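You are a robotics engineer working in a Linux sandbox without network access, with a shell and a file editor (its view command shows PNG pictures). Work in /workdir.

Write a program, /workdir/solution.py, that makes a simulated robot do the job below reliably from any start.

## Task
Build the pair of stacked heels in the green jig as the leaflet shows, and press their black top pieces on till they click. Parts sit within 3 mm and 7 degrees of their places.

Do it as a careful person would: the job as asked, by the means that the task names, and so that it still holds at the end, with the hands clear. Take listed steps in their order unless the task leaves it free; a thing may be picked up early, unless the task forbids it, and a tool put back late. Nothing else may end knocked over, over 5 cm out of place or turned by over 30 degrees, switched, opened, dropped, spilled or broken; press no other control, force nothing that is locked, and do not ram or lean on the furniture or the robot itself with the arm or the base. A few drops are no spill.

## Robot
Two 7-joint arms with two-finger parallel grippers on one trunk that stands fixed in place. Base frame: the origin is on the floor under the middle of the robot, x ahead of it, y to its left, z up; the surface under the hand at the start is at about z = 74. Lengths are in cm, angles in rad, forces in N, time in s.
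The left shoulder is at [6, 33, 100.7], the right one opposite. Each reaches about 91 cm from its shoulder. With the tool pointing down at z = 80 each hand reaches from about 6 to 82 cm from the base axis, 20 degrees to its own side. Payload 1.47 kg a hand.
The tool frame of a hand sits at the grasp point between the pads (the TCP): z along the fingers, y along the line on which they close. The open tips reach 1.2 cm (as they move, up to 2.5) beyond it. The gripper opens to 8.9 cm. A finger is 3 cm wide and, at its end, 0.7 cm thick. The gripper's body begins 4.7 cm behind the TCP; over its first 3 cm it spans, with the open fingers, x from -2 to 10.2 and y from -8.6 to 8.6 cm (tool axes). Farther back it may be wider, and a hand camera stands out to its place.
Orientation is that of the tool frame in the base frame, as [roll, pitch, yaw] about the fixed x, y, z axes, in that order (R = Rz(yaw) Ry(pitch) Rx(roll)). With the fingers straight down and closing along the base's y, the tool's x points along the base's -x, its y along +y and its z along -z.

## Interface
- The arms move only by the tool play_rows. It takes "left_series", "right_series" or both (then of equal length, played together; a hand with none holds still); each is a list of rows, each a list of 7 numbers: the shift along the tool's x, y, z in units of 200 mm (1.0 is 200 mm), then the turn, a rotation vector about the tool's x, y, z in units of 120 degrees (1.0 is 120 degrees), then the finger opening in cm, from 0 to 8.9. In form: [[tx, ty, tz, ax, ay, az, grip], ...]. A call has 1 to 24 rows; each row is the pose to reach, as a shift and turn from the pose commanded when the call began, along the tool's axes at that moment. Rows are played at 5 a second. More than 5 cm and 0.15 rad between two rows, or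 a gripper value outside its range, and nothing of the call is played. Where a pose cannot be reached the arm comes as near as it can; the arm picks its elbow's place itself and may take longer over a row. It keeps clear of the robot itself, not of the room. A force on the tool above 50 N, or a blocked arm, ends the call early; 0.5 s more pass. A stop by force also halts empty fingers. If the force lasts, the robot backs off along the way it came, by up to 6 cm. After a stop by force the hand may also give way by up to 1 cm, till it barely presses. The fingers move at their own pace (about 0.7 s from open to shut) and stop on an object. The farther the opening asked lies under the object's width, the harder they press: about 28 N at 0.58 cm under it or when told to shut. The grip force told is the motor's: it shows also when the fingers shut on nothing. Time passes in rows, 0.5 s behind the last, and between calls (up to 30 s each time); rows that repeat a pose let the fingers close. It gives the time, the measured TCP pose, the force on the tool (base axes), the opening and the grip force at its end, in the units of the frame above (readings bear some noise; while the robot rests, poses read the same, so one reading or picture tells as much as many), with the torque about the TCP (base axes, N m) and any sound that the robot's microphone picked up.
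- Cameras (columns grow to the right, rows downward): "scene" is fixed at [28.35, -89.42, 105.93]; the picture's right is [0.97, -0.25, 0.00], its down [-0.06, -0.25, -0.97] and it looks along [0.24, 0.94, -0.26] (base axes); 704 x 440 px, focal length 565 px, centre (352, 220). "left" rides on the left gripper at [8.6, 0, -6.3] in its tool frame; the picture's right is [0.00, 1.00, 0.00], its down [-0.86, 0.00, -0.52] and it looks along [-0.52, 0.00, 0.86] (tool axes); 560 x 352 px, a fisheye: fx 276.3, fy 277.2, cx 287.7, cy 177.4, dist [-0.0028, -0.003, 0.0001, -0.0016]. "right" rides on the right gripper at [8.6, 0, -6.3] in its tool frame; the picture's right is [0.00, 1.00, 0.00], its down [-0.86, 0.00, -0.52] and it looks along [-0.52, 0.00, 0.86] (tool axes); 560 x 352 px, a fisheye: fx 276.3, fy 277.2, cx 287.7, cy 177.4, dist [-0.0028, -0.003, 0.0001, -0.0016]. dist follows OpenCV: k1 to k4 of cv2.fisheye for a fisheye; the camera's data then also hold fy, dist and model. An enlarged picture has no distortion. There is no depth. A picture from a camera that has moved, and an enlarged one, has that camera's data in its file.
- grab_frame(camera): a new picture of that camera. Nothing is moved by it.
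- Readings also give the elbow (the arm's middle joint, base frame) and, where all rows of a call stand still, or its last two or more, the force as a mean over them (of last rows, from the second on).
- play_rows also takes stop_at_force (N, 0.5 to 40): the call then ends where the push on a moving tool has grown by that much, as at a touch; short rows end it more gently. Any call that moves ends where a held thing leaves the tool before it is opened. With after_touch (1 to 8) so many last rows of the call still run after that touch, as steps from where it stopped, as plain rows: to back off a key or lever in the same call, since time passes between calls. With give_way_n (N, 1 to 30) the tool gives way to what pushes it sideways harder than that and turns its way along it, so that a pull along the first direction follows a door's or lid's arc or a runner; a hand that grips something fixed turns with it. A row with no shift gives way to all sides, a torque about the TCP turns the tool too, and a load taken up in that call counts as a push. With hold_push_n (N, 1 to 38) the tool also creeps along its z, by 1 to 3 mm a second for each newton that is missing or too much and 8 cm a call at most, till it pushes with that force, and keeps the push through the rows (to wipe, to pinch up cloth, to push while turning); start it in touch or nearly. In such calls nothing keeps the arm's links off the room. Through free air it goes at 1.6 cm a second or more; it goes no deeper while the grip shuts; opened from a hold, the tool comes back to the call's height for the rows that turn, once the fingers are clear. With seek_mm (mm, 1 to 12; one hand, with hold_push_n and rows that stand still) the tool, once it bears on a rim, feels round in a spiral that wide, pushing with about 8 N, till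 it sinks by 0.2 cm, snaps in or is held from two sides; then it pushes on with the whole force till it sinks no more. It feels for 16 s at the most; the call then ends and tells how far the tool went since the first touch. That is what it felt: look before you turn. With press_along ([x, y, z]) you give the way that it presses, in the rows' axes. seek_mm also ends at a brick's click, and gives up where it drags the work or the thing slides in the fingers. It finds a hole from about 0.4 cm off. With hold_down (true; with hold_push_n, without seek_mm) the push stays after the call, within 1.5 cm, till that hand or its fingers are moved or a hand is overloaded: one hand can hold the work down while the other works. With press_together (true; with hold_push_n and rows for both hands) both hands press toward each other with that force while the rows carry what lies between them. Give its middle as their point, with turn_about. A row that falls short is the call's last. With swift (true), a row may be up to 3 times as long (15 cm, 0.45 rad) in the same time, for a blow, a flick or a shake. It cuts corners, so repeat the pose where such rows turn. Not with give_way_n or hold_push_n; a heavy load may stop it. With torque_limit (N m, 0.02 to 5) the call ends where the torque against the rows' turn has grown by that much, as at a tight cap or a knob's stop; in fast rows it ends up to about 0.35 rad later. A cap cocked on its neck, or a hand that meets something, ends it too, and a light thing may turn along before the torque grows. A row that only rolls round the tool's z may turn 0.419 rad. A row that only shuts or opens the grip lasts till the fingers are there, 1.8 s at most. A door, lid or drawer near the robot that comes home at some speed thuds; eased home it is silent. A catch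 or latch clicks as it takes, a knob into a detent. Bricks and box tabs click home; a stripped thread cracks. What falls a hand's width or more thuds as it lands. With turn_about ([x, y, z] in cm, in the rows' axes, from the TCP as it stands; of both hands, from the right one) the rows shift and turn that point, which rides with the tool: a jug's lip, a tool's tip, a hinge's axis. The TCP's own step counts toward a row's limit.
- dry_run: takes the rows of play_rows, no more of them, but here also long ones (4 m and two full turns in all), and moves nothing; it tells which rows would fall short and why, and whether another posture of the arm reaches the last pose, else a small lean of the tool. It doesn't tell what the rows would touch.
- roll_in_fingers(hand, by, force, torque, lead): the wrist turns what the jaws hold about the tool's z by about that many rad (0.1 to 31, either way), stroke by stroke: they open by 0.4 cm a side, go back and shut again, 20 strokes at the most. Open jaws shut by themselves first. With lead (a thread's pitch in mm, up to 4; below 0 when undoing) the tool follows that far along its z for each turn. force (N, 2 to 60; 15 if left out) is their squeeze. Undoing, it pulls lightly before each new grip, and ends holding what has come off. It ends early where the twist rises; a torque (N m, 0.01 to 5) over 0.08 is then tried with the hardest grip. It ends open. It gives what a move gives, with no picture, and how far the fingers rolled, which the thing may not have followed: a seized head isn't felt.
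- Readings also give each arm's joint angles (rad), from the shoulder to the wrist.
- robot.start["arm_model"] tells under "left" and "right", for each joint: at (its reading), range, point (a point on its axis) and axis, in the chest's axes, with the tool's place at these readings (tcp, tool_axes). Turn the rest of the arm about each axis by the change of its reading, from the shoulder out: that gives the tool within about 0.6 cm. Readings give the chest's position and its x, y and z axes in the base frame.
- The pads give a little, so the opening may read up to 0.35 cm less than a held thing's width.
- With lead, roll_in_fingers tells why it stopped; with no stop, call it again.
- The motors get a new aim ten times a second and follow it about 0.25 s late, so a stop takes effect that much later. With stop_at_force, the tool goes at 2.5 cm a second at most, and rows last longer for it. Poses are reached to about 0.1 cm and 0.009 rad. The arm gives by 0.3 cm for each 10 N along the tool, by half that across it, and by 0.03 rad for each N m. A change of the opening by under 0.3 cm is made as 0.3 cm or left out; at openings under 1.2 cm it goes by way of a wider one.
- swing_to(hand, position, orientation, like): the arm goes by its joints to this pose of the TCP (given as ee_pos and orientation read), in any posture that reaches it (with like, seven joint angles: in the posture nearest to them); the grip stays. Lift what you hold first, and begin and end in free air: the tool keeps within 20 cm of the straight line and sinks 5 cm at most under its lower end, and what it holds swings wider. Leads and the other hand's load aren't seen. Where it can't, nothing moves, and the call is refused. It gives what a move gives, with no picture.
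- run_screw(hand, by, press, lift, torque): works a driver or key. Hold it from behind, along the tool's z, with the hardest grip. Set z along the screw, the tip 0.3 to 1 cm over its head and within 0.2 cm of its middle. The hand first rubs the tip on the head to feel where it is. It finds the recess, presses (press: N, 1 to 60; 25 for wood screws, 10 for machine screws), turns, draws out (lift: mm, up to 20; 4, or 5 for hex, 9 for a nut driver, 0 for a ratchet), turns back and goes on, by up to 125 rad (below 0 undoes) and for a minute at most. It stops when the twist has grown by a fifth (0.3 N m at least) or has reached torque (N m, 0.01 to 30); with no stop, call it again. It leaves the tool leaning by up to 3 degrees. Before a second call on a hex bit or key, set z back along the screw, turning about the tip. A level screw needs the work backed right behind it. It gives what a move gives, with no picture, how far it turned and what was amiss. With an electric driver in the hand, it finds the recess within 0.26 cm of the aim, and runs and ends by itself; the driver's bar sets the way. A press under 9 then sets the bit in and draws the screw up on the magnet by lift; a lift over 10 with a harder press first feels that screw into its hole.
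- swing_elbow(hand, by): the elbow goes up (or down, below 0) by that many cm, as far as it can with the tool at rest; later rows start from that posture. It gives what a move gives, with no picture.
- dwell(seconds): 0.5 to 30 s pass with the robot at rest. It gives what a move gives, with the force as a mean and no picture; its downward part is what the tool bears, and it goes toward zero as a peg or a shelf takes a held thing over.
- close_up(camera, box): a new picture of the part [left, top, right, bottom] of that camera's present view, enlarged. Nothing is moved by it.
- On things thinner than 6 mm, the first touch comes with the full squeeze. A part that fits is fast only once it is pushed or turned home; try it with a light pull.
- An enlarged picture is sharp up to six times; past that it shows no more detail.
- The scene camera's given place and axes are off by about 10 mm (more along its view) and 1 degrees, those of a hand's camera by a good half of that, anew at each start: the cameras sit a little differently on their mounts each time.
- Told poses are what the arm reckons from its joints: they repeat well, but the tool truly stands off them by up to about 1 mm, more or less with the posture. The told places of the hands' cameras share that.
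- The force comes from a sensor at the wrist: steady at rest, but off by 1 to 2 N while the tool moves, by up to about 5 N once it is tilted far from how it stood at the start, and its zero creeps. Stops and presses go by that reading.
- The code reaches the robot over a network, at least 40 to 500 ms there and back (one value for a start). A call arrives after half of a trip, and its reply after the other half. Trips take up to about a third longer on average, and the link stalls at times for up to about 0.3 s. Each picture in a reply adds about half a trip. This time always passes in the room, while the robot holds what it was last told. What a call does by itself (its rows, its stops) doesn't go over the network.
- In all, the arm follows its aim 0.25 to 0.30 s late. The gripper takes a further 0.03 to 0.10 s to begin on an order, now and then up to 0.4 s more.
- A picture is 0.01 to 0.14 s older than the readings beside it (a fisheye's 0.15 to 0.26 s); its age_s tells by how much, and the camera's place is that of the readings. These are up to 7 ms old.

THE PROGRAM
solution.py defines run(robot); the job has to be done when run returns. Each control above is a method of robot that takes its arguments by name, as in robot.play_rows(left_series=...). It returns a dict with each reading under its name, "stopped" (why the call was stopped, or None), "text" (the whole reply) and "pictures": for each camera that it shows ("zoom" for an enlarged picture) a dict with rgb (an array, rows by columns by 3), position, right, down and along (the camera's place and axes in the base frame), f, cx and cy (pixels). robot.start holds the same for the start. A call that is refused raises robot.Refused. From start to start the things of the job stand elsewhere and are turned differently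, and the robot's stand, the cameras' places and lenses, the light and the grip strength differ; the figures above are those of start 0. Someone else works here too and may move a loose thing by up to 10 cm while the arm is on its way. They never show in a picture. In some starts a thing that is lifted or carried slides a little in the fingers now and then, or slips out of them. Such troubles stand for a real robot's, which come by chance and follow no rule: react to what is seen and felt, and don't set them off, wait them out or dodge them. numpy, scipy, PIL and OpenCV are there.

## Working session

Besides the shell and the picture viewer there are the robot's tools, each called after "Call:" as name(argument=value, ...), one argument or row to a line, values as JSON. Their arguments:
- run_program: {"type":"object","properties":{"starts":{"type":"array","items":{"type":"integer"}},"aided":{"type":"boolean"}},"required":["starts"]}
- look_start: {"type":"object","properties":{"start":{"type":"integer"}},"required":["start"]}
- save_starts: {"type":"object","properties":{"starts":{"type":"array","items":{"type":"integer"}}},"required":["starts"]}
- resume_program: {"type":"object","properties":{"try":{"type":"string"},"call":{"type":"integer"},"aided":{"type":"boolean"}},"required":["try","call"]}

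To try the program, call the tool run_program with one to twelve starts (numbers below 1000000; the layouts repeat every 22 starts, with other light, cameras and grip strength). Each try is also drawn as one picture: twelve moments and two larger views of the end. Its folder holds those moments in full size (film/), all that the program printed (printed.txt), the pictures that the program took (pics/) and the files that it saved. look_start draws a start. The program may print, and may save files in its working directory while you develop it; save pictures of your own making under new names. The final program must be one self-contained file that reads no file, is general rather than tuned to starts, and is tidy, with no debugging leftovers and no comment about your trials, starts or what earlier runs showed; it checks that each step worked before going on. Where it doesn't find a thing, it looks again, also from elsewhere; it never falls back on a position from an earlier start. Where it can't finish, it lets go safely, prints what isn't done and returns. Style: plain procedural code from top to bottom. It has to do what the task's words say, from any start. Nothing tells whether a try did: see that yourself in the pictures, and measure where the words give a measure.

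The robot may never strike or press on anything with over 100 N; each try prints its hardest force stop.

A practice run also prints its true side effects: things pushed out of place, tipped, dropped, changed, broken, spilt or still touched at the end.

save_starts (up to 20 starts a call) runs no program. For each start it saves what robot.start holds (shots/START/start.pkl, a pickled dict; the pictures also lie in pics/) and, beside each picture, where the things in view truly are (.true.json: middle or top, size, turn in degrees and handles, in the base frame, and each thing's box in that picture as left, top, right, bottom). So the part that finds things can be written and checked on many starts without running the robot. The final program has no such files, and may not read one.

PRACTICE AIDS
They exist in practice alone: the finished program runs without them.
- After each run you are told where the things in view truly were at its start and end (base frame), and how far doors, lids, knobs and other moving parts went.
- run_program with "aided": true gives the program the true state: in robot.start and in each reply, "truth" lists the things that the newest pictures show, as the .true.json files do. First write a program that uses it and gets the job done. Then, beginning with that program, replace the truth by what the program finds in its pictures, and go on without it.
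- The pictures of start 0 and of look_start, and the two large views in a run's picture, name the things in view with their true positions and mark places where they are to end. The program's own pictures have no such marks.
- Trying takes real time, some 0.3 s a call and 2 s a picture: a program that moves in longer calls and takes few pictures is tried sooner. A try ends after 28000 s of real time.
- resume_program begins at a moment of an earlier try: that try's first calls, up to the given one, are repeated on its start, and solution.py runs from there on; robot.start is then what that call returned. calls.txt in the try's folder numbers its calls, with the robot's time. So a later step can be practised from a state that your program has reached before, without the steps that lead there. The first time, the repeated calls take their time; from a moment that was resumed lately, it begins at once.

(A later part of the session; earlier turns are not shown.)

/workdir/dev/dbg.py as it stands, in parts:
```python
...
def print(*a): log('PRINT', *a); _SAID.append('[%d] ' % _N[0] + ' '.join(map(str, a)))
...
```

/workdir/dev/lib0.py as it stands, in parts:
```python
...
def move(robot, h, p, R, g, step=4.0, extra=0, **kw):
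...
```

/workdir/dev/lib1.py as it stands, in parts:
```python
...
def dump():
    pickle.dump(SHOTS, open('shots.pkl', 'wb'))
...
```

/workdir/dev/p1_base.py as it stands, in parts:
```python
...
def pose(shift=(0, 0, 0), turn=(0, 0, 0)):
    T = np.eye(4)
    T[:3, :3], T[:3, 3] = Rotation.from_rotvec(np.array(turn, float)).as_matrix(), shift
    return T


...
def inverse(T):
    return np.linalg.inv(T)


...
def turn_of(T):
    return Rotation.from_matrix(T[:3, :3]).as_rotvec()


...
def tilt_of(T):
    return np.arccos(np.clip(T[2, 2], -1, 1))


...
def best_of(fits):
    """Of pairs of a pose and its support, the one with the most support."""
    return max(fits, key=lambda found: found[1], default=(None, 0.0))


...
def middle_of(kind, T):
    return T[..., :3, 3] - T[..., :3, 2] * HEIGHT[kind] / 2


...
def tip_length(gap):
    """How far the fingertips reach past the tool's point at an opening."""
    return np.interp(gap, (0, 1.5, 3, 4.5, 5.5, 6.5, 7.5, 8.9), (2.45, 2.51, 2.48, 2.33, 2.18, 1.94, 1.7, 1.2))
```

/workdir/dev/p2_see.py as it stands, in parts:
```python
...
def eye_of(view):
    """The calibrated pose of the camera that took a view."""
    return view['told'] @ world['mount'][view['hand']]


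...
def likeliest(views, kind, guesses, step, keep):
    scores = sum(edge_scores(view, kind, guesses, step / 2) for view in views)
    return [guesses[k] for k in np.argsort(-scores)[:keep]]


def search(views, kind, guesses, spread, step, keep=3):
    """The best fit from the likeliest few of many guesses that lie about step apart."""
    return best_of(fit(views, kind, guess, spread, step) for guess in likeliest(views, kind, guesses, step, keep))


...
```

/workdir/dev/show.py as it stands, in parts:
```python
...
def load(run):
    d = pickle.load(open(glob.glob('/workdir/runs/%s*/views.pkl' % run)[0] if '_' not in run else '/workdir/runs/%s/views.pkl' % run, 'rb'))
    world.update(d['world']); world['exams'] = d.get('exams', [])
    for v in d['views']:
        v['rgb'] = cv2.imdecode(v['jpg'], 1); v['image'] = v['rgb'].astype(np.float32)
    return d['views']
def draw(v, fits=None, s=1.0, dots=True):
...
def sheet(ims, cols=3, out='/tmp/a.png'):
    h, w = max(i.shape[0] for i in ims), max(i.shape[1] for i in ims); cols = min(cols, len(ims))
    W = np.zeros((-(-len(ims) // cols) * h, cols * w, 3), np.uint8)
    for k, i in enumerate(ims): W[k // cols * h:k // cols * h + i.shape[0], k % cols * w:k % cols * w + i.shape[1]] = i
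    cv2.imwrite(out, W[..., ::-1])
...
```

```bash
cd /workdir; cat dev/t_sits.py; cat dev/show.py; cat dev/stats.py; du -sh runs; df -h /workdir | tail -1
```

```text
"""t_sits.py runs: the check of a placed layer, with the layer there and with the next one absent"""
import sys,time,re,collections; sys.path.insert(0,'/workdir/dev')
from show import *
exec(open('/workdir/dev/p5_plan.py').read())
S=collections.defaultdict(list)
for run in sys.argv[1:]:
    V={v['n']:v for v in load(run)}
    for l in open('/workdir/runs/%s/log.txt'%run):
        m=re.match(r'\[(\d+) \d+\] sits (\w+) (\w+)',l)
        if not m or m[3] not in LAYERS: continue
        v=V[int(m[1])]; kind,T,s,blocks,goal,eye=v['fits'][-1]
        if not any(t['name'][5:9] in ('seat','lift','iece') and np.linalg.norm(t['centre']-middle_of(kind,goal))<0.5 for t in v['truth']): continue
        nxt=LAYERS[min(LAYERS.index(kind)+1,4)]
        for tag,k,g in (('there',kind,goal),('absent',nxt,raised(goal,1.0))):
            b=[block_of('dowel',X) for X in places('dowel',v['hand']) if k not in ('seat','top')]
            sp=(0.15, 0.15, 0.05, 0.005, 0.005, 0.04)
            S[tag,k,'old'].append(fit([v],k,g,sp,0.4,b)[1])
            t=time.time(); S[tag,k,'3x3'].append(max(fit([v],k,X,sp,0.2,b)[1] for X in scatter([g],0.15,0.15))); dt=time.time()-t
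            S[tag,k,'spans'].append(max(fit([v],k,g,sp,span,b)[1] for span in (0.4,0.2)))
print(dt)
for k in sorted(S): v=np.sort(S[k]); print(k,len(v),'min',v[:3].round(2),'med %.2f'%np.median(v),'max',v[-3:].round(2))
"""show.py run n1 n2 ... : pictures of calls with the fits drawn; out /tmp/a.png"""
import pickle, sys, glob
exec(''.join(open(f).read() for f in sorted(glob.glob('/workdir/dev/p[1-2]_*.py'))))
def load(run):
    d = pickle.load(open(glob.glob('/workdir/runs/%s*/views.pkl' % run)[0] if '_' not in run else '/workdir/runs/%s/views.pkl' % run, 'rb'))
    world.update(d['world']); world['exams'] = d.get('exams', [])
    for v in d['views']:
        v['rgb'] = cv2.imdecode(v['jpg'], 1); v['image'] = v['rgb'].astype(np.float32)
    return d['views']
def draw(v, fits=None, s=1.0, dots=True):
    im = cv2.resize(np.clip(v['rgb'] * min(2.0, 215 / np.percentile(v['rgb'], 99.5)), 0, 255).astype(np.uint8), None, fx=s, fy=s, interpolation=cv2.INTER_CUBIC)
    for k, (kind, T, sup, blocks, guess, eye) in enumerate(v['fits'] if fits is None else fits):
        e = apply(inverse(T), eye[:3, 3]); rows = shape_edges(kind, e)
        rows = rows[((e - rows[:, :3]) * rows[:, 6:]).sum(1) >= 0]
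        P = apply(T, rows[:, :3]); P = P[in_sight(v, P, blocks)]
        c = [(0, 255, 0), (255, 0, 255), (0, 200, 255), (255, 255, 0)][k % 4]
        for u in project(v, P, eye) if dots else []:
            cv2.circle(im, tuple(np.round((u * s - .5) * 16).astype(int)), 16, c, -1, cv2.LINE_AA, 4)
        cv2.putText(im, '%s %.2f' % (kind, sup), (4, 32 + 14 * k), 0, .45, c)
    cv2.putText(im, str(v['n']), (4, 15), 0, .5, (255, 255, 255))
    return im
def sheet(ims, cols=3, out='/tmp/a.png'):
    h, w = max(i.shape[0] for i in ims), max(i.shape[1] for i in ims); cols = min(cols, len(ims))
    W = np.zeros((-(-len(ims) // cols) * h, cols * w, 3), np.uint8)
    for k, i in enumerate(ims): W[k // cols * h:k // cols * h + i.shape[0], k % cols * w:k % cols * w + i.shape[1]] = i
    cv2.imwrite(out, W[..., ::-1])
if __name__ == '__main__':
    V = {v['n']: v for v in load(sys.argv[1])}
    opt = dict(a.split('=') for a in sys.argv[2:] if '=' in a)
    sheet([draw(V[int(n)], s=float(opt.get('s', 1)), dots='nodots' not in opt) for n in sys.argv[2:] if '=' not in n], int(opt.get('cols', 3)))
import re,sys,glob,collections,numpy as np
S=collections.defaultdict(list); out=[]
for pat in sys.argv[1:]:
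  for f in sorted(glob.glob('/workdir/runs/%s*/log.txt'%pat)):
    run=f.split('/')[-2]; L=open(f).read().split('\n'); kind=None; clicks=[]; ev=[]; F=0
    for l in L:
        n=l[1:l.find(' ')]
        m=re.search(r'\] ===== (\w+)',l)
        if m: kind=m[1]
        m=re.search(r'\] sits (\w+) (\w+) ([\d.]+)',l)
        if m: S['sits '+m[1]+' '+m[2]].append((float(m[3]),run+':'+n))
        m=re.search(r'\] again (\w+) ([\d.]+)',l)
        if m: S['again '+m[1]].append((float(m[2]),run+':'+n))
        m=re.search(r'\] load \(.*?\) ((?:\w+ [\d.]+ )+)',l)
        if m: S['load '+kind].append((max(map(float,m[1].split()[1::2])),run+':'+n))
        m=re.search(r'\] place (\w+) ([\d.]+)',l)
        if m: S['place '+m[1]].append((float(m[2]),run+':'+n))
        if 'feel' in l and 'False' in l: ev.append(n+':miss-'+kind)
        if 'swing' in l: ev.append(n+':'+('swing' if 'REFUSED' not in l else 'REFUSED'))
        if 'heard' in l:
            m=re.search(r'F \[.*?, .*?, (.*?)\]',l); ev.append(n+':'+re.search(r'heard: ([^\']*)',l)[1]+'@'+m[1])
        m=re.search(r'F \[(.*?)\]',l)
        if m and kind!='press': F=max(F,np.linalg.norm(eval(m[1])))
    print(run,'maxF %.0f'%F,' '.join(ev))
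for k in sorted(S):
    v=sorted(S[k],reverse='False' in k); print('%-18s n=%3d med %.2f  worst %s'%(k,len(v),np.median([a for a,_ in v]),' '.join('%.2f@%s'%(a,b.replace('_start','/')) for a,b in v[:3])))
1.5G	runs
/dev/vda        252G  2.8G   79G   4% /
```

```bash
cd /workdir; cat > dev/t_load.py <<'EOF'
"""t_load.py runs: load_in on logged pictures, as they were and with a made-up slide"""
import sys,time,re,collections; sys.path.insert(0,'/workdir/dev')
from show import *
exec(open('/workdir/dev/p5_plan.py').read())
rng=np.random.default_rng(1); out=[]
def both(view, kind, grasp, width):
    tool, held, axes = view['tool'], inverse(grasp), np.abs(grasp[:3, :3])
    a = fit([view], kind, tool @ held, np.r_[axes @ (0.2, 0.1, 0.06), axes @ (0.01, 0.015, 0.02)])
    pivot = pose((0, 0, tip_length(width) - 0.6))
    guesses = [tool @ pose((x, 0, z)) @ pivot @ pose(turn=(0, turn, 0)) @ inverse(pivot) @ held for x, z, turn
               in product(np.arange(-1.2, 1.3, 0.3), np.arange(-0.3, 1.3, 0.3), np.arange(-0.4, 0.41, 0.08))]
    c = [fit([view], kind, g, np.r_[axes @ (0.5, 0.1, 0.5), axes @ (0.03, 0.1, 0.05)], 0.3) for g in likeliest([view], kind, guesses, 0.3, 8)]
    return a, c
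for run in sys.argv[2:]:
    V={v['n']:v for v in load(run)}
    for l in open('/workdir/runs/%s/log.txt'%run):
        m=re.match(r'\[(\d+) \d+\] load \(.*?\) (\w+) ',l)
        if not m or m[2] not in sys.argv[1].split(','): continue
        n=int(m[1]); v=V[n]
        kind,T,s,blocks,guess,eye=v['fits'][0]
        if kind!=m[2] or not v['truth']: continue
        c=middle_of(kind,guess)
        t=[t for t in v['truth'] if t['name'][5:9] in ('seat','lift','iece') and np.linalg.norm(t['centre']-c)<1.2]
        if not t: continue
        t=min(t,key=lambda t:np.linalg.norm(t['centre']-c))
        grasp=inverse(guess)@v['tool']; width=v['gap']
        a,c=both(v,kind,grasp,width)
        out.append(dict(run=run,n=n,kind=kind,made=None,a=a,c=c,guess=guess,truth=t,tool=v['tool']))
        good=a[0] if a[1]>0.55 and abs(np.degrees(tilt_of(a[0]))-t['tilt'])<2 else None
        if good is not None and (kind=='top' or rng.random()<0.3):
            pivot = pose((0, 0, tip_length(width) - 0.6)); x,z,turn=rng.uniform(-.8,.8),rng.uniform(0,.5)*rng.integers(2),rng.uniform(-.2,.2)*rng.integers(2)
            g=v['tool']@inverse(pose((x,0,z))@pivot@pose(turn=(0,turn,0))@inverse(pivot))@inverse(v['tool'])@good
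            a,c=both(v,kind,inverse(g)@v['tool'],width)
            out.append(dict(run=run,n=n,kind=kind,made=(x,z,turn),a=a,c=c,guess=g,good=good,truth=t,tool=v['tool']))
pickle.dump(out,open('/tmp/load_%s_%s.pkl'%(sys.argv[1][:3],sys.argv[2]),'wb'))
EOF
R1=$(ls runs | grep -E "^0(15|16|17|18)_"); R2=$(ls runs | grep -E "^0(19|20|22)_")
export OMP_NUM_THREADS=1 OPENBLAS_NUM_THREADS=1
time (python3 dev/t_load.py top,red,tan,brown,seat $R1 & python3 dev/t_load.py top,red,tan,brown,seat $R2; wait); ls /tmp/load_*
```

```text
/tmp/load_top_019_start45.pklTraceback (most recent call last):
  File "/workdir/dev/t_load.py", line 15, in <module>
    V={v['n']:v for v in load(run)}
                         ~~~~^^^^^
  File "/workdir/dev/show.py", line 5, in load
    d = pickle.load(open(glob.glob('/workdir/runs/%s*/views.pkl' % run)[0] if '_' not in run else '/workdir/runs/%s/views.pkl' % run, 'rb'))
                    ~~~~^^^^^^^^^^^^^^^^^^^^^^^^^^^^^^^^^^^^^^^^^^^^^^^^^^^^^^^^^^^^^^^^^^^^^^^^^^^^^^^^^^^^^^^^^^^^^^^^^^^^^^^^^^^^^^^^^^^
FileNotFoundError: [Errno 2] No such file or directory: '/workdir/runs/016_start26/views.pkl'

real	1m4.580s
user	1m20.630s
sys	0m3.454s
```

```bash
cd /workdir; R1=$(ls runs/01[5678]_*/views.pkl | cut -d/ -f2); echo $R1
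export OMP_NUM_THREADS=1 OPENBLAS_NUM_THREADS=1
time python3 dev/t_load.py top,red,tan,brown,seat $R1; ls /tmp/load_*
cat > /tmp/an.py <<'EOF'
import sys,glob; sys.path.insert(0,'/workdir/dev')
from show import *
D=sum((pickle.load(open(f,'rb')) for f in glob.glob('/tmp/load_*.pkl')),[])
print(len(D))
def dev(A,B,kind): return np.linalg.norm(middle_of(kind,A)-middle_of(kind,B)), np.degrees(np.linalg.norm(turn_of(inverse(A)@B)))
print('as logged: where the best slid fit differs from the nominal')
for d in D:
    if d['made']: continue
    b=best_of(d['c']); s,t=dev(d['a'][0],b[0],d['kind'])
    if (s>0.15 or t>2.5) and b[1]>d['a'][1]-0.02:
        print(d['run'],d['n'],d['kind'],'nom %.2f slid %.2f'%(d['a'][1],b[1]),'shift %.2f turn %.1f'%(s,t),'tilt slid %.1f truth %s'%(np.degrees(tilt_of(b[0])),d['truth']['tilt']), 'dz %.2f'%(middle_of(d['kind'],b[0])[2]-d['truth']['centre'][2]))
EOF
python3 /tmp/an.py
```

```text
015_start0 015_start11 015_start3 015_start9 016_start23 016_start24 017_start25 017_start28 017_start29 017_start30 018_start32
/tmp/load_top_015_start0.pkl
/tmp/load_top_019_start45.pkl
307
as logged: where the best slid fit differs from the nominal
015_start0 218 brown nom 0.17 slid 0.78 shift 0.58 turn 1.6 tilt slid 0.7 truth 1 dz -0.06
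015_start9 292 top nom 0.74 slid 0.78 shift 0.16 turn 0.7 tilt slid 0.5 truth 0 dz 0.09
018_start32 392 top nom 0.66 slid 0.66 shift 0.27 turn 11.2 tilt slid 11.0 truth 0 dz -0.11
019_start45 445 top nom 0.64 slid 0.69 shift 0.88 turn 18.4 tilt slid 18.6 truth 1 dz -0.93
019_start45 461 top nom 0.62 slid 0.64 shift 0.43 turn 3.9 tilt slid 4.5 truth 1 dz -0.33
019_start45 622 top nom 0.64 slid 0.64 shift 0.38 turn 2.6 tilt slid 1.6 truth 0 dz -0.23
020_start48 93 seat nom 0.40 slid 0.90 shift 0.82 turn 5.5 tilt slid 1.7 truth 2 dz 0.01
020_start48 193 tan nom 0.24 slid 0.83 shift 0.54 turn 5.8 tilt slid 5.7 truth 5 dz 0.06
020_start50 246 top nom 0.77 slid 0.81 shift 0.19 turn 0.9 tilt slid 1.1 truth 1 dz 0.03
020_start52 271 top nom 0.64 slid 0.62 shift 1.59 turn 31.2 tilt slid 31.7 truth 1 dz -1.30
020_start54 190 brown nom 0.32 slid 0.83 shift 0.68 turn 3.2 tilt slid 0.6 truth 0 dz 0.02
020_start54 289 top nom 0.69 slid 0.69 shift 0.35 turn 4.1 tilt slid 4.7 truth 1 dz -0.31
022_start72 70 seat nom 0.37 slid 0.85 shift 0.79 turn 3.6 tilt slid 1.7 truth 2 dz 0.05
022_start72 244 red nom 0.76 slid 0.80 shift 0.23 turn 1.0 tilt slid 1.3 truth 0 dz -0.01
022_start72 318 top nom 0.67 slid 0.72 shift 0.30 turn 12.3 tilt slid 12.5 truth 0 dz -0.18
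022_start72 323 top nom 0.55 slid 0.86 shift 0.30 turn 12.3 tilt slid 12.5 truth 13 dz 0.05
real	0m27.924s
user	0m26.577s
sys	0m0.928s
```

```bash
cd /workdir; cat > /tmp/an2.py <<'EOF'
import sys,glob; sys.path.insert(0,'/workdir/dev')
from show import *
D=sum((pickle.load(open(f,'rb')) for f in glob.glob('/tmp/load_*.pkl')),[])
def dev(A,B,kind): return np.linalg.norm(middle_of(kind,A)-middle_of(kind,B)), np.degrees(np.linalg.norm(turn_of(inverse(A)@B)))
def rule_old(d):
    T,s=d['a']
    if s<0.7:
        b=best_of(d['c'])
        if b[1]>max(0.5,s+0.04): T,s=b
    return T,s
def mk(margin,pen,pens=0):
    def rule(d):
        T,s=d['a']
        if s<0.7:
            b=max(d['c'],key=lambda f:f[1]-pen*np.radians(dev(d['guess'],f[0],d['kind'])[1])-pens*dev(d['guess'],f[0],d['kind'])[0])
            if b[1]>max(0.5,s+margin+pen*np.radians(dev(d['guess'],b[0],d['kind'])[1])+pens*dev(d['guess'],b[0],d['kind'])[0]): T,s=b
        return T,s
    return rule
for name,rule in (('old',rule_old),('m.12',mk(0.12,0)),('m.04 p.4',mk(0.04,0.4)),('m.04 p.6',mk(0.04,0.6)),('m.06 p.5',mk(0.06,0.5)),('m.03 p.4 s.1',mk(0.03,0.4,0.1))):
    bad=[];n=0
    for d in D:
        if not d['made']: continue
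        n+=1; T,s=rule(d); e=dev(d['good'],T,d['kind'])
        if e[0]>0.2 or e[1]>3: bad.append('   %s %d %s made %s nom %.2f -> %.2f err %.2f %.1f best %.2f'%(d['run'],d['n'],d['kind'],np.round(d['made'],2),d['a'][1],s,*e,best_of(d['c'])[1]))
    print(name,len(bad),'of',n)
    if name in('old','m.04 p.4'): print('\n'.join(bad))
EOF
python3 /tmp/an2.py
```

```text
old 16 of 91
   015_start11 231 top made [-0.74  0.26 -0.  ] nom 0.44 -> 0.59 err 0.65 16.3 best 0.59
   015_start3 253 top made [0.54 0.   0.  ] nom 0.51 -> 0.69 err 0.79 18.0 best 0.69
   015_start9 292 top made [-0.51  0.2  -0.  ] nom 0.78 -> 0.78 err 0.21 0.9 best 0.78
   019_start45 461 top made [0.03 0.   0.11] nom 0.63 -> 0.63 err 0.37 3.8 best 0.61
   019_start45 622 top made [-0.07  0.    0.14] nom 0.59 -> 0.59 err 0.50 4.6 best 0.54
   019_start49 417 top made [-0.19  0.36 -0.03] nom 0.56 -> 0.66 err 0.47 9.4 best 0.66
   019_start51 490 top made [-0.3   0.16  0.19] nom 0.66 -> 0.66 err 0.33 10.6 best 0.68
   020_start47 256 top made [-0.56  0.   -0.  ] nom 0.40 -> 0.66 err 0.57 15.7 best 0.66
   020_start48 295 top made [0.71 0.   0.1 ] nom 0.29 -> 0.59 err 2.00 33.9 best 0.59
   020_start52 271 top made [-0.34  0.39 -0.  ] nom 0.60 -> 0.60 err 0.33 2.0 best 0.64
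   020_start52 299 top made [0.74 0.27 0.01] nom 0.32 -> 0.61 err 0.92 35.4 best 0.61
   020_start54 289 top made [-0.65  0.48 -0.06] nom 0.62 -> 0.68 err 1.28 28.1 best 0.68
   022_start55 237 top made [-0.54  0.    0.  ] nom 0.43 -> 0.69 err 0.48 14.9 best 0.69
   022_start68 275 top made [ 0.66  0.26 -0.  ] nom 0.32 -> 0.57 err 0.91 19.5 best 0.57
   022_start72 289 top made [ 0.5  0.  -0. ] nom 0.49 -> 0.57 err 1.00 19.9 best 0.57
   022_start72 318 top made [-0.18  0.31 -0.  ] nom 0.61 -> 0.72 err 0.30 12.3 best 0.72
m.12 16 of 91
m.04 p.4 16 of 91
   015_start11 231 top made [-0.74  0.26 -0.  ] nom 0.44 -> 0.59 err 0.90 7.1 best 0.59
   015_start3 253 top made [0.54 0.   0.  ] nom 0.51 -> 0.69 err 0.79 18.0 best 0.69
   015_start9 292 top made [-0.51  0.2  -0.  ] nom 0.78 -> 0.78 err 0.21 0.9 best 0.78
   019_start45 461 top made [0.03 0.   0.11] nom 0.63 -> 0.63 err 0.37 3.8 best 0.61
   019_start45 622 top made [-0.07  0.    0.14] nom 0.59 -> 0.59 err 0.50 4.6 best 0.54
   019_start49 417 top made [-0.19  0.36 -0.03] nom 0.56 -> 0.56 err 0.50 3.0 best 0.66
   019_start51 490 top made [-0.3   0.16  0.19] nom 0.66 -> 0.66 err 0.33 10.6 best 0.68
   020_start47 256 top made [-0.56  0.   -0.  ] nom 0.40 -> 0.66 err 0.57 15.7 best 0.66
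   020_start48 295 top made [0.71 0.   0.1 ] nom 0.29 -> 0.54 err 0.59 16.1 best 0.59
   020_start52 271 top made [-0.34  0.39 -0.  ] nom 0.60 -> 0.60 err 0.33 2.0 best 0.64
   020_start52 299 top made [0.74 0.27 0.01] nom 0.32 -> 0.54 err 0.29 12.7 best 0.61
   020_start54 289 top made [-0.65  0.48 -0.06] nom 0.62 -> 0.62 err 0.52 3.8 best 0.68
   022_start55 237 top made [-0.54  0.    0.  ] nom 0.43 -> 0.69 err 0.48 14.9 best 0.69
   022_start68 275 top made [ 0.66  0.26 -0.  ] nom 0.32 -> 0.57 err 0.91 19.5 best 0.57
   022_start72 289 top made [ 0.5  0.  -0. ] nom 0.49 -> 0.49 err 0.26 2.2 best 0.57
   022_start72 318 top made [-0.18  0.31 -0.  ] nom 0.61 -> 0.61 err 0.27 1.4 best 0.72
m.04 p.6 16 of 91
m.06 p.5 16 of 91
m.03 p.4 s.1 16 of 91
```

```bash
cd /workdir; cat > /tmp/an3.py <<'EOF'
import sys,glob; sys.path.insert(0,'/workdir/dev')
from show import *
D=sum((pickle.load(open(f,'rb')) for f in glob.glob('/tmp/load_*.pkl')),[])
ims=[]
for run,n in (('015_start3',253),('020_start52',299),('019_start45',622),('022_start72',318)):
    V={v['n']:v for v in load(run)}; v=V[n]
    d=[d for d in D if d['run']==run and d['n']==n and d['made']][0]
    b=best_of(d['c'])
    ims.append(draw(v,[('top',d['good'],0,(),None,eye_of(v)),('top',b[0],b[1],(),None,eye_of(v))],s=1.2))
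    print(v['rgb'].shape)
sheet(ims,2)
EOF
python3 /tmp/an3.py; sed -n '/^def edges_near/,/^def edge_misses/p' dev/p2_see.py
```

```text
(560, 560, 3)
(560, 560, 3)
(560, 560, 3)
(560, 560, 3)
def edges_near(view, kind, T, span, blocks):
    """For each visible edge point of the shape, the picture's three best edges across it."""
    eye = apply(inverse(T), eye_of(view)[:3, 3])
    rows = shape_edges(kind, eye)
    rows = rows[((eye - rows[:, :3]) * rows[:, 6:]).sum(1) >= 0]
    shown = in_sight(view, apply(T, rows[:, :3]), blocks)
    rows = rows[shown]
    if len(rows) < 12:
        return None
    uv = project(view, apply(T, rows[:, :3]))
    along = project(view, apply(T, rows[:, :3] + 0.02 * rows[:, 3:6])) - uv
    along /= np.linalg.norm(along, axis=1, keepdims=True) + 1e-9
    across = along[:, ::-1] * (1, -1)
    scale = view['f'] / np.linalg.norm(eye)
    steps = np.arange(-span * scale - 4, span * scale + 4.1, 0.5)
    grid = (uv[:, None, None] + steps[:, None, None] * across[:, None, None]
            + np.array([-1.5, 0, 1.5])[:, None] * along[:, None, None] - 0.5)
    profile = np.stack([map_coordinates(view['image'][..., k], [grid[..., 1], grid[..., 0]], order=1,
                                        mode='nearest').mean(2) for k in range(3)], -1)
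    slope = 2 * np.linalg.norm(gaussian_filter1d(profile, 1.6, axis=1, order=1), axis=2)
    before, here, after = slope[:, 3:-5], slope[:, 4:-4], slope[:, 5:-3]
    peaks = np.where((here > before) & (here >= after), here, 0)
    best = np.argsort(-peaks, axis=1)[:, :3]
    offsets = steps[4:-4] + 0.25 * (before - after) / np.minimum(before - 2 * here + after, -1e-6)
    strength = np.take_along_axis(peaks, best, 1)
    return dict(points=rows[:, :3], across=across, scale=scale, share=shown.mean(),
                found=(uv * across).sum(1)[:, None] + np.take_along_axis(offsets, best, 1),
                trust=strength ** 2 / (strength ** 2 + 9 + (0.25 * strength[:, :1]) ** 2))


def edge_misses(view, edges, T, width, eye=None):
```

View /tmp/a.png

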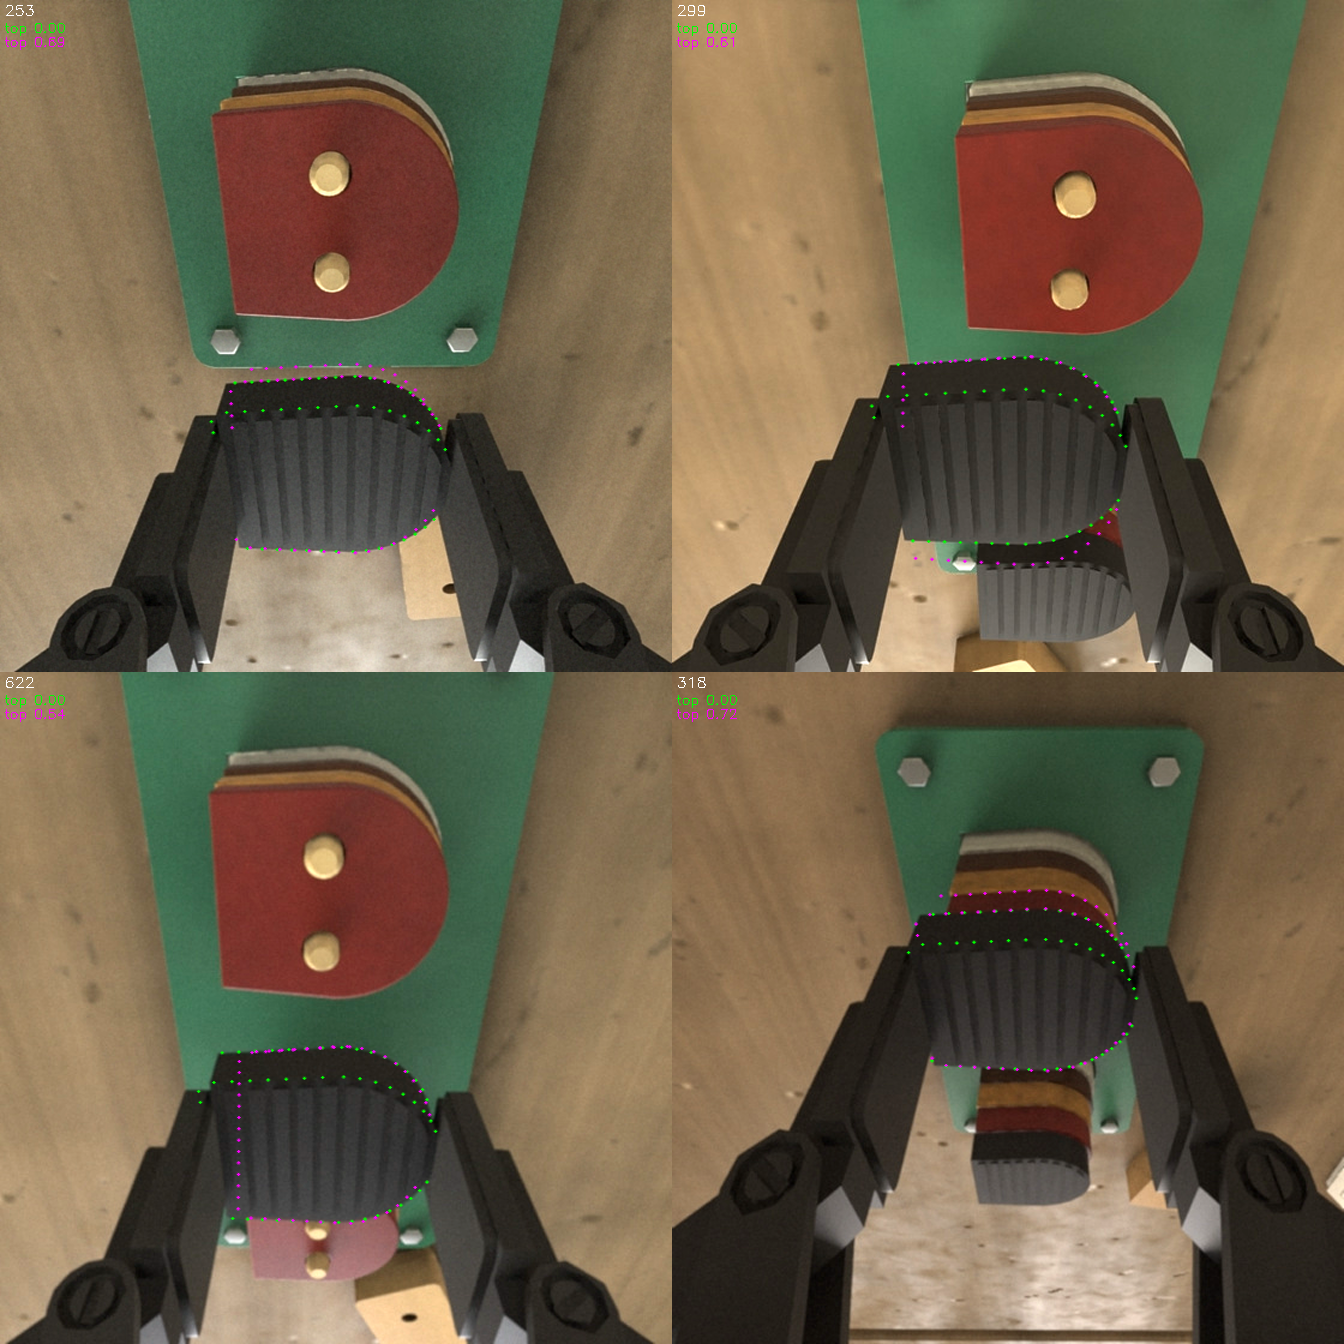

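```bash
cd /workdir; python3 - <<'EOF'
import re,glob
for f in sorted(glob.glob('runs/0[12]*/log.txt')):
    if f<'runs/015': continue
    kind=None
    for l in open(f):
        m=re.search(r'===== (\w+) (\w+) (\S+) .*\((.*?)\)$',l)
        if m: g=m[4]; kind=m[1]
        m=re.search(r'^\[(\d+) \d+\] load \((\S+) (\S+) (\S+) \| (\S+) (\S+) (\S+)\) (.*)',l)
        if m:
            v=list(map(float,m.groups()[1:7]))
            if max(map(abs,v[:3]))>0.3 or max(map(abs,v[3:]))>2.5: print(f[5:-8],m[1],kind,v,'grasp',g,m[8][:110])
EOF
```

```text
015_start0 218 brown [0.69, 0.06, -0.13, 0.1, 0.7, -0.4] grasp 0.03 -0.03 1.60 | 180.0 -10.0 0.0 brown 0.17 brown 0.78 (61.30 -1.59 82.34 | 0.3 0.6 -90.5) lift[61.3, -1.7, 81.9] y-90.0 t1
017_start28 85 seat [0.37, -0.01, 0.01, -0.2, 0.3, -0.4] grasp 0.00 0.05 1.33 | 180.0 0.0 0.0 seat 0.85 (66.21 -6.44 83.03 | -0.2 0.5 -90.1) seat[66.2, -6.3, 82.2] y-90.0 t1
018_start32 331 red [0.06, 0.05, -0.12, 4.5, 0.0, -1.9] grasp -0.00 0.00 1.47 | 180.0 0.0 90.0 red 0.77 (56.36 5.80 82.39 | 4.5 0.1 -92.2) lift[56.3, 5.9, 82.0] y-92.0 t5
019_start45 445 top [-0.04, -0.17, -1.0, -18.5, 0.1, 0.9] grasp -0.00 0.00 1.74 | 180.0 -10.0 90.0 top 0.64 top 0.69 (56.04 -21.01 81.56 | -18.4 0.4 -89.2) iece[55.9, -21.1, 82.0] y-89.0 t1
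020_start48 93 seat [0.54, -0.06, -0.1, -0.1, 1.6, -0.5] grasp -0.04 0.05 1.56 | 180.0 -10.0 180.0 seat 0.39 seat 0.90 (60.99 10.40 82.86 | -0.4 1.7 -90.4) seat[61.1, 10.4, 82.1] y-90.0 t2
020_start48 193 tan [-0.23, 0.02, -0.46, 0.9, 5.7, -0.2] grasp 0.00 -0.10 1.40 | 180.0 0.0 180.0 tan 0.25 tan 0.83 (61.08 -0.76 82.06 | 1.0 5.6 -90.1) lift[61.0, -0.7, 81.5] y-90.0 t5
020_start54 190 brown [0.36, 0.02, -0.09, -0.1, -0.7, -0.1] grasp 0.00 -0.03 1.37 | 180.0 0.0 0.0 brown 0.32 brown 0.83 (61.19 -1.28 82.42 | -0.1 -0.6 -90.1) lift[61.2, -1.4, 81.9] y-90.0 t0
022_start72 70 seat [0.69, 0.0, -0.09, -0.1, 1.5, -0.3] grasp 0.00 0.05 1.33 | 180.0 0.0 0.0 seat 0.37 seat 0.85 (66.15 -6.89 82.91 | 0.2 1.6 -90.2) seat[66.2, -6.7, 82.1] y-90.0 t2
022_start72 318 top [-0.19, 0.02, -0.24, 1.4, -12.3, 0.7] grasp 0.00 -0.25 1.44 | 180.0 0.0 180.0 top 0.60 top 0.60 top 0.68 top 0.73 (66.12 -3.97 82.23 | 1.2 -12.3 -89.4) 
022_start72 323 top [0.26, -0.03, 0.2, -0.8, 12.5, -0.3] grasp 0.00 -0.25 1.44 | 180.0 0.0 180.0 top 0.55 top 0.87 (63.50 -2.76 82.69 | -0.7 12.8 -90.3) iece[63.3, -2.6, 82.1] y-91.0 t13
```

```bash
cd /workdir; cat > dev/t_load.py <<'EOF'
"""t_load.py kinds runs: load_in on logged pictures, as they were and with made-up slides"""
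import sys,time,re,collections; sys.path.insert(0,'/workdir/dev')
from show import *
exec(open('/workdir/dev/p5_plan.py').read()); exec(open('/workdir/dev/p6_handle.py').read())
if len(sys.argv)>3: exec(open(sys.argv[3]).read())
rng=np.random.default_rng(1)
def dev(A,B,kind): return np.linalg.norm(middle_of(kind,A)-middle_of(kind,B)), np.degrees(np.linalg.norm(turn_of(inverse(A)@B)))
cases=pickle.load(open('/tmp/cases.pkl','rb')); S=collections.defaultdict(list); t0=time.time()
for v,kind,guess,good,mount,tag in cases:
    if kind not in sys.argv[1].split(','): continue
    world['mount']=mount; v['rgb']=cv2.imdecode(v['jpg'],1); v['image']=v['rgb'].astype(np.float32)
    width=v['gap']; pivot=pose((0,0,tip_length(width)-0.6))
    for k in range(int(sys.argv[2])):
        x,z,turn=rng.uniform(-.8,.8),rng.uniform(0,.15),rng.uniform(-.03,.03) if k%2 else rng.uniform(-.12,.12)
        g=guess if k==0 else v['tool']@inverse(pose((x,0,z))@pivot@pose(turn=(0,turn,0))@inverse(pivot))@inverse(v['tool'])@good
        grasp,s=load_in(v,dict(kind=kind,grasp=inverse(g)@v['tool'],width=width))
        e=dev(good,v['tool']@inverse(grasp),kind); key=kind,('asis','plain','turn')[0 if k==0 else 2-k%2]
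        S[key].append((*e,s))
        if e[0]>0.3 or e[1]>5: print(tag,key,np.round((x,z,turn),2) if k else '','sup %.2f err %.2f %.1f'%(s,*e))
    del v['rgb'],v['image']
for k in sorted(S):
    a=np.array(S[k]); print(k,len(a),'shift med %.2f p90 %.2f max %.2f | turn med %.1f p90 %.1f max %.1f | support min %.2f'%(*np.percentile(a[:,0],(50,90,100)),*np.percentile(a[:,1],(50,90,100)),a[:,2].min()))
print('time',time.time()-t0)
EOF
cat > /tmp/mk.py <<'EOF'
import sys,glob; sys.path.insert(0,'/workdir/dev')
from show import *
D=[d for d in sum((pickle.load(open(f,'rb')) for f in glob.glob('/tmp/load_*.pkl')),[]) if not d['made']]
out=[]
for run in sorted({d['run'] for d in D}):
    W=pickle.load(open('/workdir/runs/%s/views.pkl'%run,'rb')); V={v['n']:v for v in W['views']}
    for d in D:
        if d['run']!=run: continue
        good=d['a'][0] if d['a'][1]>0.58 else best_of(d['c'])[0]
        if abs(np.degrees(tilt_of(good))-d['truth']['tilt'])>2: print('skip',run,d['n']); continue
        out.append((V[d['n']],d['kind'],d['guess'],good,W['world']['mount'],'%s:%d'%(run,d['n'])))
pickle.dump(out,open('/tmp/cases.pkl','wb')); print(len(out))
EOF
python3 /tmp/mk.py
cat > /tmp/v1.py <<'EOF'
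def load_in(view, move):
    kind, tool, held, axes = move['kind'], view['tool'], inverse(move['grasp']), np.abs(move['grasp'][:3, :3])
    tight = np.r_[axes @ (0.2, 0.1, 0.06), axes @ (0.01, 0.015, 0.02)]
    T, support = fit([view], kind, tool @ held, tight)
    if support < 0.7:
        pivot = pose((0, 0, tip_length(move['width']) - 0.6))
        fits = [(T, support, support + 0.04)]
        for x, z, turn in product(np.arange(-1.2, 1.3, 0.3), (0, 0.25, 0.5), np.arange(-0.24, 0.25, 0.06)):
            T, support = fit([view], kind, tool @ pose((x, 0, z)) @ pivot @ pose(turn=(0, turn, 0)) @ inverse(pivot) @ held, tight, 0.2)
            fits.append((T, support, support - 0.7 * abs(turn) - 0.2 * z))
        T, support, _ = max(fits, key=lambda f: f[2])
    return inverse(T) @ tool, support
EOF
export OMP_NUM_THREADS=1 OPENBLAS_NUM_THREADS=1
(python3 dev/t_load.py top 3 > /tmp/o0.txt & python3 dev/t_load.py top 3 /tmp/v1.py > /tmp/o1.txt; wait); tail -n 30 /tmp/o0.txt /tmp/o1.txt
```

```text
skip 015_start9 258
skip 018_start32 362
skip 018_start32 378
skip 019_start46 366
skip 019_start49 373
skip 019_start51 293
skip 019_start51 332
skip 022_start72 244
208
==> /tmp/o0.txt <==
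018_start32:392 ('top', 'plain') [-0.76  0.1   0.03] sup 0.66 err 0.27 11.3
018_start32:392 ('top', 'turn') [0.52 0.13 0.04] sup 0.66 err 0.27 11.3
018_start32:418 ('top', 'plain') [0.53 0.01 0.02] sup 0.64 err 0.98 25.0
018_start32:418 ('top', 'turn') [-0.54  0.06 -0.04] sup 0.65 err 0.99 25.1
019_start45:445 ('top', 'asis')  sup 0.69 err 0.88 18.4
019_start45:445 ('top', 'plain') [-0.79  0.04 -0.  ] sup 0.69 err 0.87 18.2
019_start45:445 ('top', 'turn') [-0.63  0.09 -0.03] sup 0.68 err 0.94 19.3
019_start45:711 ('top', 'plain') [-0.3   0.05  0.  ] sup 0.62 err 0.55 15.4
019_start45:711 ('top', 'turn') [0.75 0.12 0.07] sup 0.63 err 0.58 15.8
020_start48:295 ('top', 'plain') [-0.68  0.14  0.  ] sup 0.58 err 2.00 33.9
020_start48:295 ('top', 'turn') [0.44 0.08 0.03] sup 0.58 err 1.99 33.7
020_start52:271 ('top', 'plain') [ 0.55  0.14 -0.03] sup 0.64 err 1.12 23.1
020_start52:271 ('top', 'turn') [-0.61  0.05 -0.1 ] sup 0.63 err 1.59 31.2
020_start54:266 ('top', 'plain') [ 0.6   0.06 -0.03] sup 0.68 err 0.55 15.1
020_start54:266 ('top', 'turn') [ 0.68  0.09 -0.09] sup 0.69 err 0.57 15.3
020_start54:289 ('top', 'turn') [0.49 0.12 0.1 ] sup 0.68 err 1.28 28.1
022_start55:237 ('top', 'plain') [-0.76  0.01  0.03] sup 0.69 err 0.46 14.8
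022_start66:267 ('top', 'turn') [-0.37  0.09  0.07] sup 0.58 err 0.26 12.6
022_start68:247 ('top', 'turn') [-0.46  0.12 -0.05] sup 0.66 err 0.89 19.0
022_start68:275 ('top', 'plain') [-0.52  0.07 -0.01] sup 0.58 err 1.00 20.3
022_start68:275 ('top', 'turn') [ 0.2   0.07 -0.11] sup 0.63 err 0.40 3.5
022_start72:289 ('top', 'plain') [0.71 0.12 0.03] sup 0.56 err 0.98 19.7
022_start72:289 ('top', 'turn') [-0.48  0.07 -0.03] sup 0.57 err 1.02 20.2
022_start72:318 ('top', 'asis')  sup 0.72 err 0.30 12.3
022_start72:318 ('top', 'plain') [-0.04  0.1  -0.01] sup 0.72 err 0.30 12.2
022_start72:318 ('top', 'turn') [ 0.78  0.06 -0.05] sup 0.72 err 0.30 12.3
('top', 'asis') 45 shift med 0.00 p90 0.00 max 0.88 | turn med 0.0 p90 0.0 max 18.4 | support min 0.62
('top', 'plain') 45 shift med 0.10 p90 0.93 max 2.00 | turn med 0.7 p90 19.1 max 33.9 | support min 0.56
('top', 'turn') 45 shift med 0.13 p90 0.97 max 1.99 | turn med 1.1 p90 19.8 max 33.7 | support min 0.57
time 21.382726430892944

==> /tmp/o1.txt <==
020_start52:271 ('top', 'turn') [-0.61  0.05 -0.1 ] sup 0.60 err 0.32 2.8
020_start54:289 ('top', 'turn') [0.49 0.12 0.1 ] sup 0.69 err 0.31 4.0
022_start66:238 ('top', 'turn') [-0.58  0.15 -0.12] sup 0.68 err 0.37 2.1
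('top', 'asis') 45 shift med 0.00 p90 0.00 max 0.05 | turn med 0.0 p90 0.0 max 0.6 | support min 0.62
('top', 'plain') 45 shift med 0.05 p90 0.14 max 0.19 | turn med 0.4 p90 0.7 max 1.2 | support min 0.63
('top', 'turn') 45 shift med 0.10 p90 0.25 max 0.37 | turn med 0.7 p90 1.5 max 4.0 | support min 0.58
time 167.47751903533936
```

```bash
cd /workdir; cat > /tmp/mk2.py <<'EOF'
import sys,glob,re; sys.path.insert(0,'/workdir/dev')
from show import *
out=pickle.load(open('/tmp/cases.pkl','rb')); out=[c for c in out if c[1]!='dowel']
for f in sorted(glob.glob('/workdir/runs/0[12]*/views.pkl')):
    run=f.split('/')[-2]
    if run<'017' or run>'023' or run[:3]=='021': continue
    W=pickle.load(open(f,'rb')); V={v['n']:v for v in W['views']}
    for l in open('/workdir/runs/%s/log.txt'%run):
        m=re.match(r'\[(\d+) \d+\] load \(.*?\) dowel ([\d.]+) \(',l)
        if not m or int(m[1])%2: continue
        v=V[int(m[1])]; kind,T,s,blocks,guess,eye=v['fits'][0]
        out.append((v,'dowel',guess,T,W['world']['mount'],'%s:%s'%(run,m[1])))
pickle.dump(out,open('/tmp/cases.pkl','wb')); print(len(out))
EOF
python3 /tmp/mk2.py
cat > /tmp/v1.py <<'EOF'
def load_in(view, move):
    kind, tool, held, axes = move['kind'], view['tool'], inverse(move['grasp']), np.abs(move['grasp'][:3, :3])
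    spread = np.r_[axes @ (0.2, 0.1, 0.06), axes @ (0.01, 0.015, 0.02)]
    T, support = fit([view], kind, tool @ held, spread)
    merit, pivot = support + 0.04, pose((0, 0, tip_length(move['width']) - 0.6))
    if support < 0.7:
        for x, z, turn in product(np.arange(-1.2, 1.3, 0.3), (0, 0.25, 0.5), np.arange(-0.3, 0.31, 0.06)):
            slide = pose((x, 0, z)) @ pivot @ pose(turn=(0, turn, 0)) @ inverse(pivot)
            slid = fit([view], kind, tool @ slide @ held, spread, 0.2)
            if slid[1] - 0.7 * abs(turn) - 0.2 * z > merit:
                (T, support), merit = slid, slid[1] - 0.7 * abs(turn) - 0.2 * z
    return inverse(T) @ tool, support
EOF
export OMP_NUM_THREADS=1 OPENBLAS_NUM_THREADS=1
(python3 dev/t_load.py dowel,red,seat 3 > /tmp/o0.txt;  python3 dev/t_load.py red 3 /tmp/v1.py > /tmp/o2.txt) & python3 dev/t_load.py dowel,seat 3 /tmp/v1.py > /tmp/o1.txt; wait; tail -n 22 /tmp/o0.txt /tmp/o1.txt /tmp/o2.txt
```

```text
249
==> /tmp/o0.txt <==
020_start53:110 ('dowel', 'turn') [0.52 0.14 0.08] sup 0.88 err 0.30 1.8
020_start54:144 ('dowel', 'turn') [-0.73  0.03  0.01] sup 0.82 err 0.39 2.1
022_start55:128 ('dowel', 'plain') [0.38 0.1  0.02] sup 0.73 err 0.58 2.4
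022_start55:128 ('dowel', 'turn') [-0.35  0.03  0.06] sup 0.54 err 0.20 5.7
022_start66:90 ('dowel', 'turn') [-0.59  0.06 -0.02] sup 0.77 err 0.37 1.5
022_start66:104 ('dowel', 'turn') [-0.63  0.02  0.05] sup 0.58 err 0.19 5.5
022_start66:118 ('dowel', 'turn') [0.49 0.06 0.06] sup 0.71 err 1.08 25.9
022_start66:132 ('dowel', 'plain') [ 0.77  0.05 -0.01] sup 0.73 err 0.55 2.4
022_start68:110 ('dowel', 'plain') [-0.55  0.07 -0.  ] sup 0.69 err 2.18 21.0
022_start68:110 ('dowel', 'turn') [ 0.53  0.1  -0.02] sup 0.76 err 0.70 2.9
022_start68:124 ('dowel', 'plain') [0.47 0.07 0.02] sup 0.74 err 0.25 7.4
022_start72:156 ('dowel', 'turn') [ 0.7   0.03 -0.09] sup 0.84 err 0.51 1.9
('dowel', 'asis') 41 shift med 0.00 p90 0.01 max 0.02 | turn med 0.0 p90 0.1 max 0.3 | support min 0.72
('dowel', 'plain') 41 shift med 0.14 p90 0.58 max 2.18 | turn med 0.7 p90 7.6 max 24.9 | support min 0.66
('dowel', 'turn') 41 shift med 0.19 p90 0.63 max 1.69 | turn med 1.9 p90 5.5 max 25.9 | support min 0.54
('red', 'asis') 36 shift med 0.00 p90 0.00 max 0.00 | turn med 0.0 p90 0.0 max 0.0 | support min 0.73
('red', 'plain') 36 shift med 0.02 p90 0.06 max 0.11 | turn med 0.2 p90 0.5 max 1.0 | support min 0.73
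('red', 'turn') 36 shift med 0.02 p90 0.11 max 0.15 | turn med 0.3 p90 1.0 max 1.8 | support min 0.73
('seat', 'asis') 51 shift med 0.00 p90 0.00 max 0.00 | turn med 0.0 p90 0.0 max 0.0 | support min 0.80
('seat', 'plain') 51 shift med 0.01 p90 0.02 max 0.04 | turn med 0.1 p90 0.2 max 0.3 | support min 0.80
('seat', 'turn') 51 shift med 0.01 p90 0.04 max 0.06 | turn med 0.1 p90 0.4 max 0.7 | support min 0.80
time 34.39266610145569

==> /tmp/o1.txt <==
017_start25:126 ('dowel', 'turn') [0.34 0.14 0.06] sup 0.74 err 0.31 2.1
019_start45:124 ('dowel', 'turn') [ 0.22  0.05 -0.07] sup 0.71 err 0.15 5.1
019_start49:126 ('dowel', 'turn') [-0.42  0.01  0.06] sup 0.67 err 0.19 5.9
020_start50:130 ('dowel', 'turn') [-0.54  0.12  0.07] sup 0.72 err 0.25 6.5
020_start54:144 ('dowel', 'turn') [-0.57  0.09  0.08] sup 0.78 err 0.23 6.3
022_start66:90 ('dowel', 'turn') [ 0.63  0.14 -0.11] sup 0.67 err 0.29 8.7
('dowel', 'asis') 41 shift med 0.00 p90 0.01 max 0.02 | turn med 0.0 p90 0.1 max 0.3 | support min 0.72
('dowel', 'plain') 41 shift med 0.08 p90 0.16 max 0.20 | turn med 0.4 p90 0.9 max 2.1 | support min 0.70
('dowel', 'turn') 41 shift med 0.07 p90 0.21 max 0.31 | turn med 0.8 p90 5.1 max 8.7 | support min 0.67
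('seat', 'asis') 51 shift med 0.00 p90 0.00 max 0.02 | turn med 0.0 p90 0.0 max 0.3 | support min 0.80
('seat', 'plain') 51 shift med 0.01 p90 0.02 max 0.04 | turn med 0.1 p90 0.2 max 0.3 | support min 0.80
('seat', 'turn') 51 shift med 0.02 p90 0.04 max 0.06 | turn med 0.3 p90 0.5 max 1.0 | support min 0.75
time 286.91092920303345

==> /tmp/o2.txt <==
('red', 'asis') 36 shift med 0.00 p90 0.00 max 0.00 | turn med 0.0 p90 0.0 max 0.0 | support min 0.73
('red', 'plain') 36 shift med 0.02 p90 0.07 max 0.12 | turn med 0.2 p90 0.5 max 0.8 | support min 0.73
('red', 'turn') 36 shift med 0.03 p90 0.12 max 0.24 | turn med 0.5 p90 1.4 max 2.1 | support min 0.72
time 128.0294337272644
```

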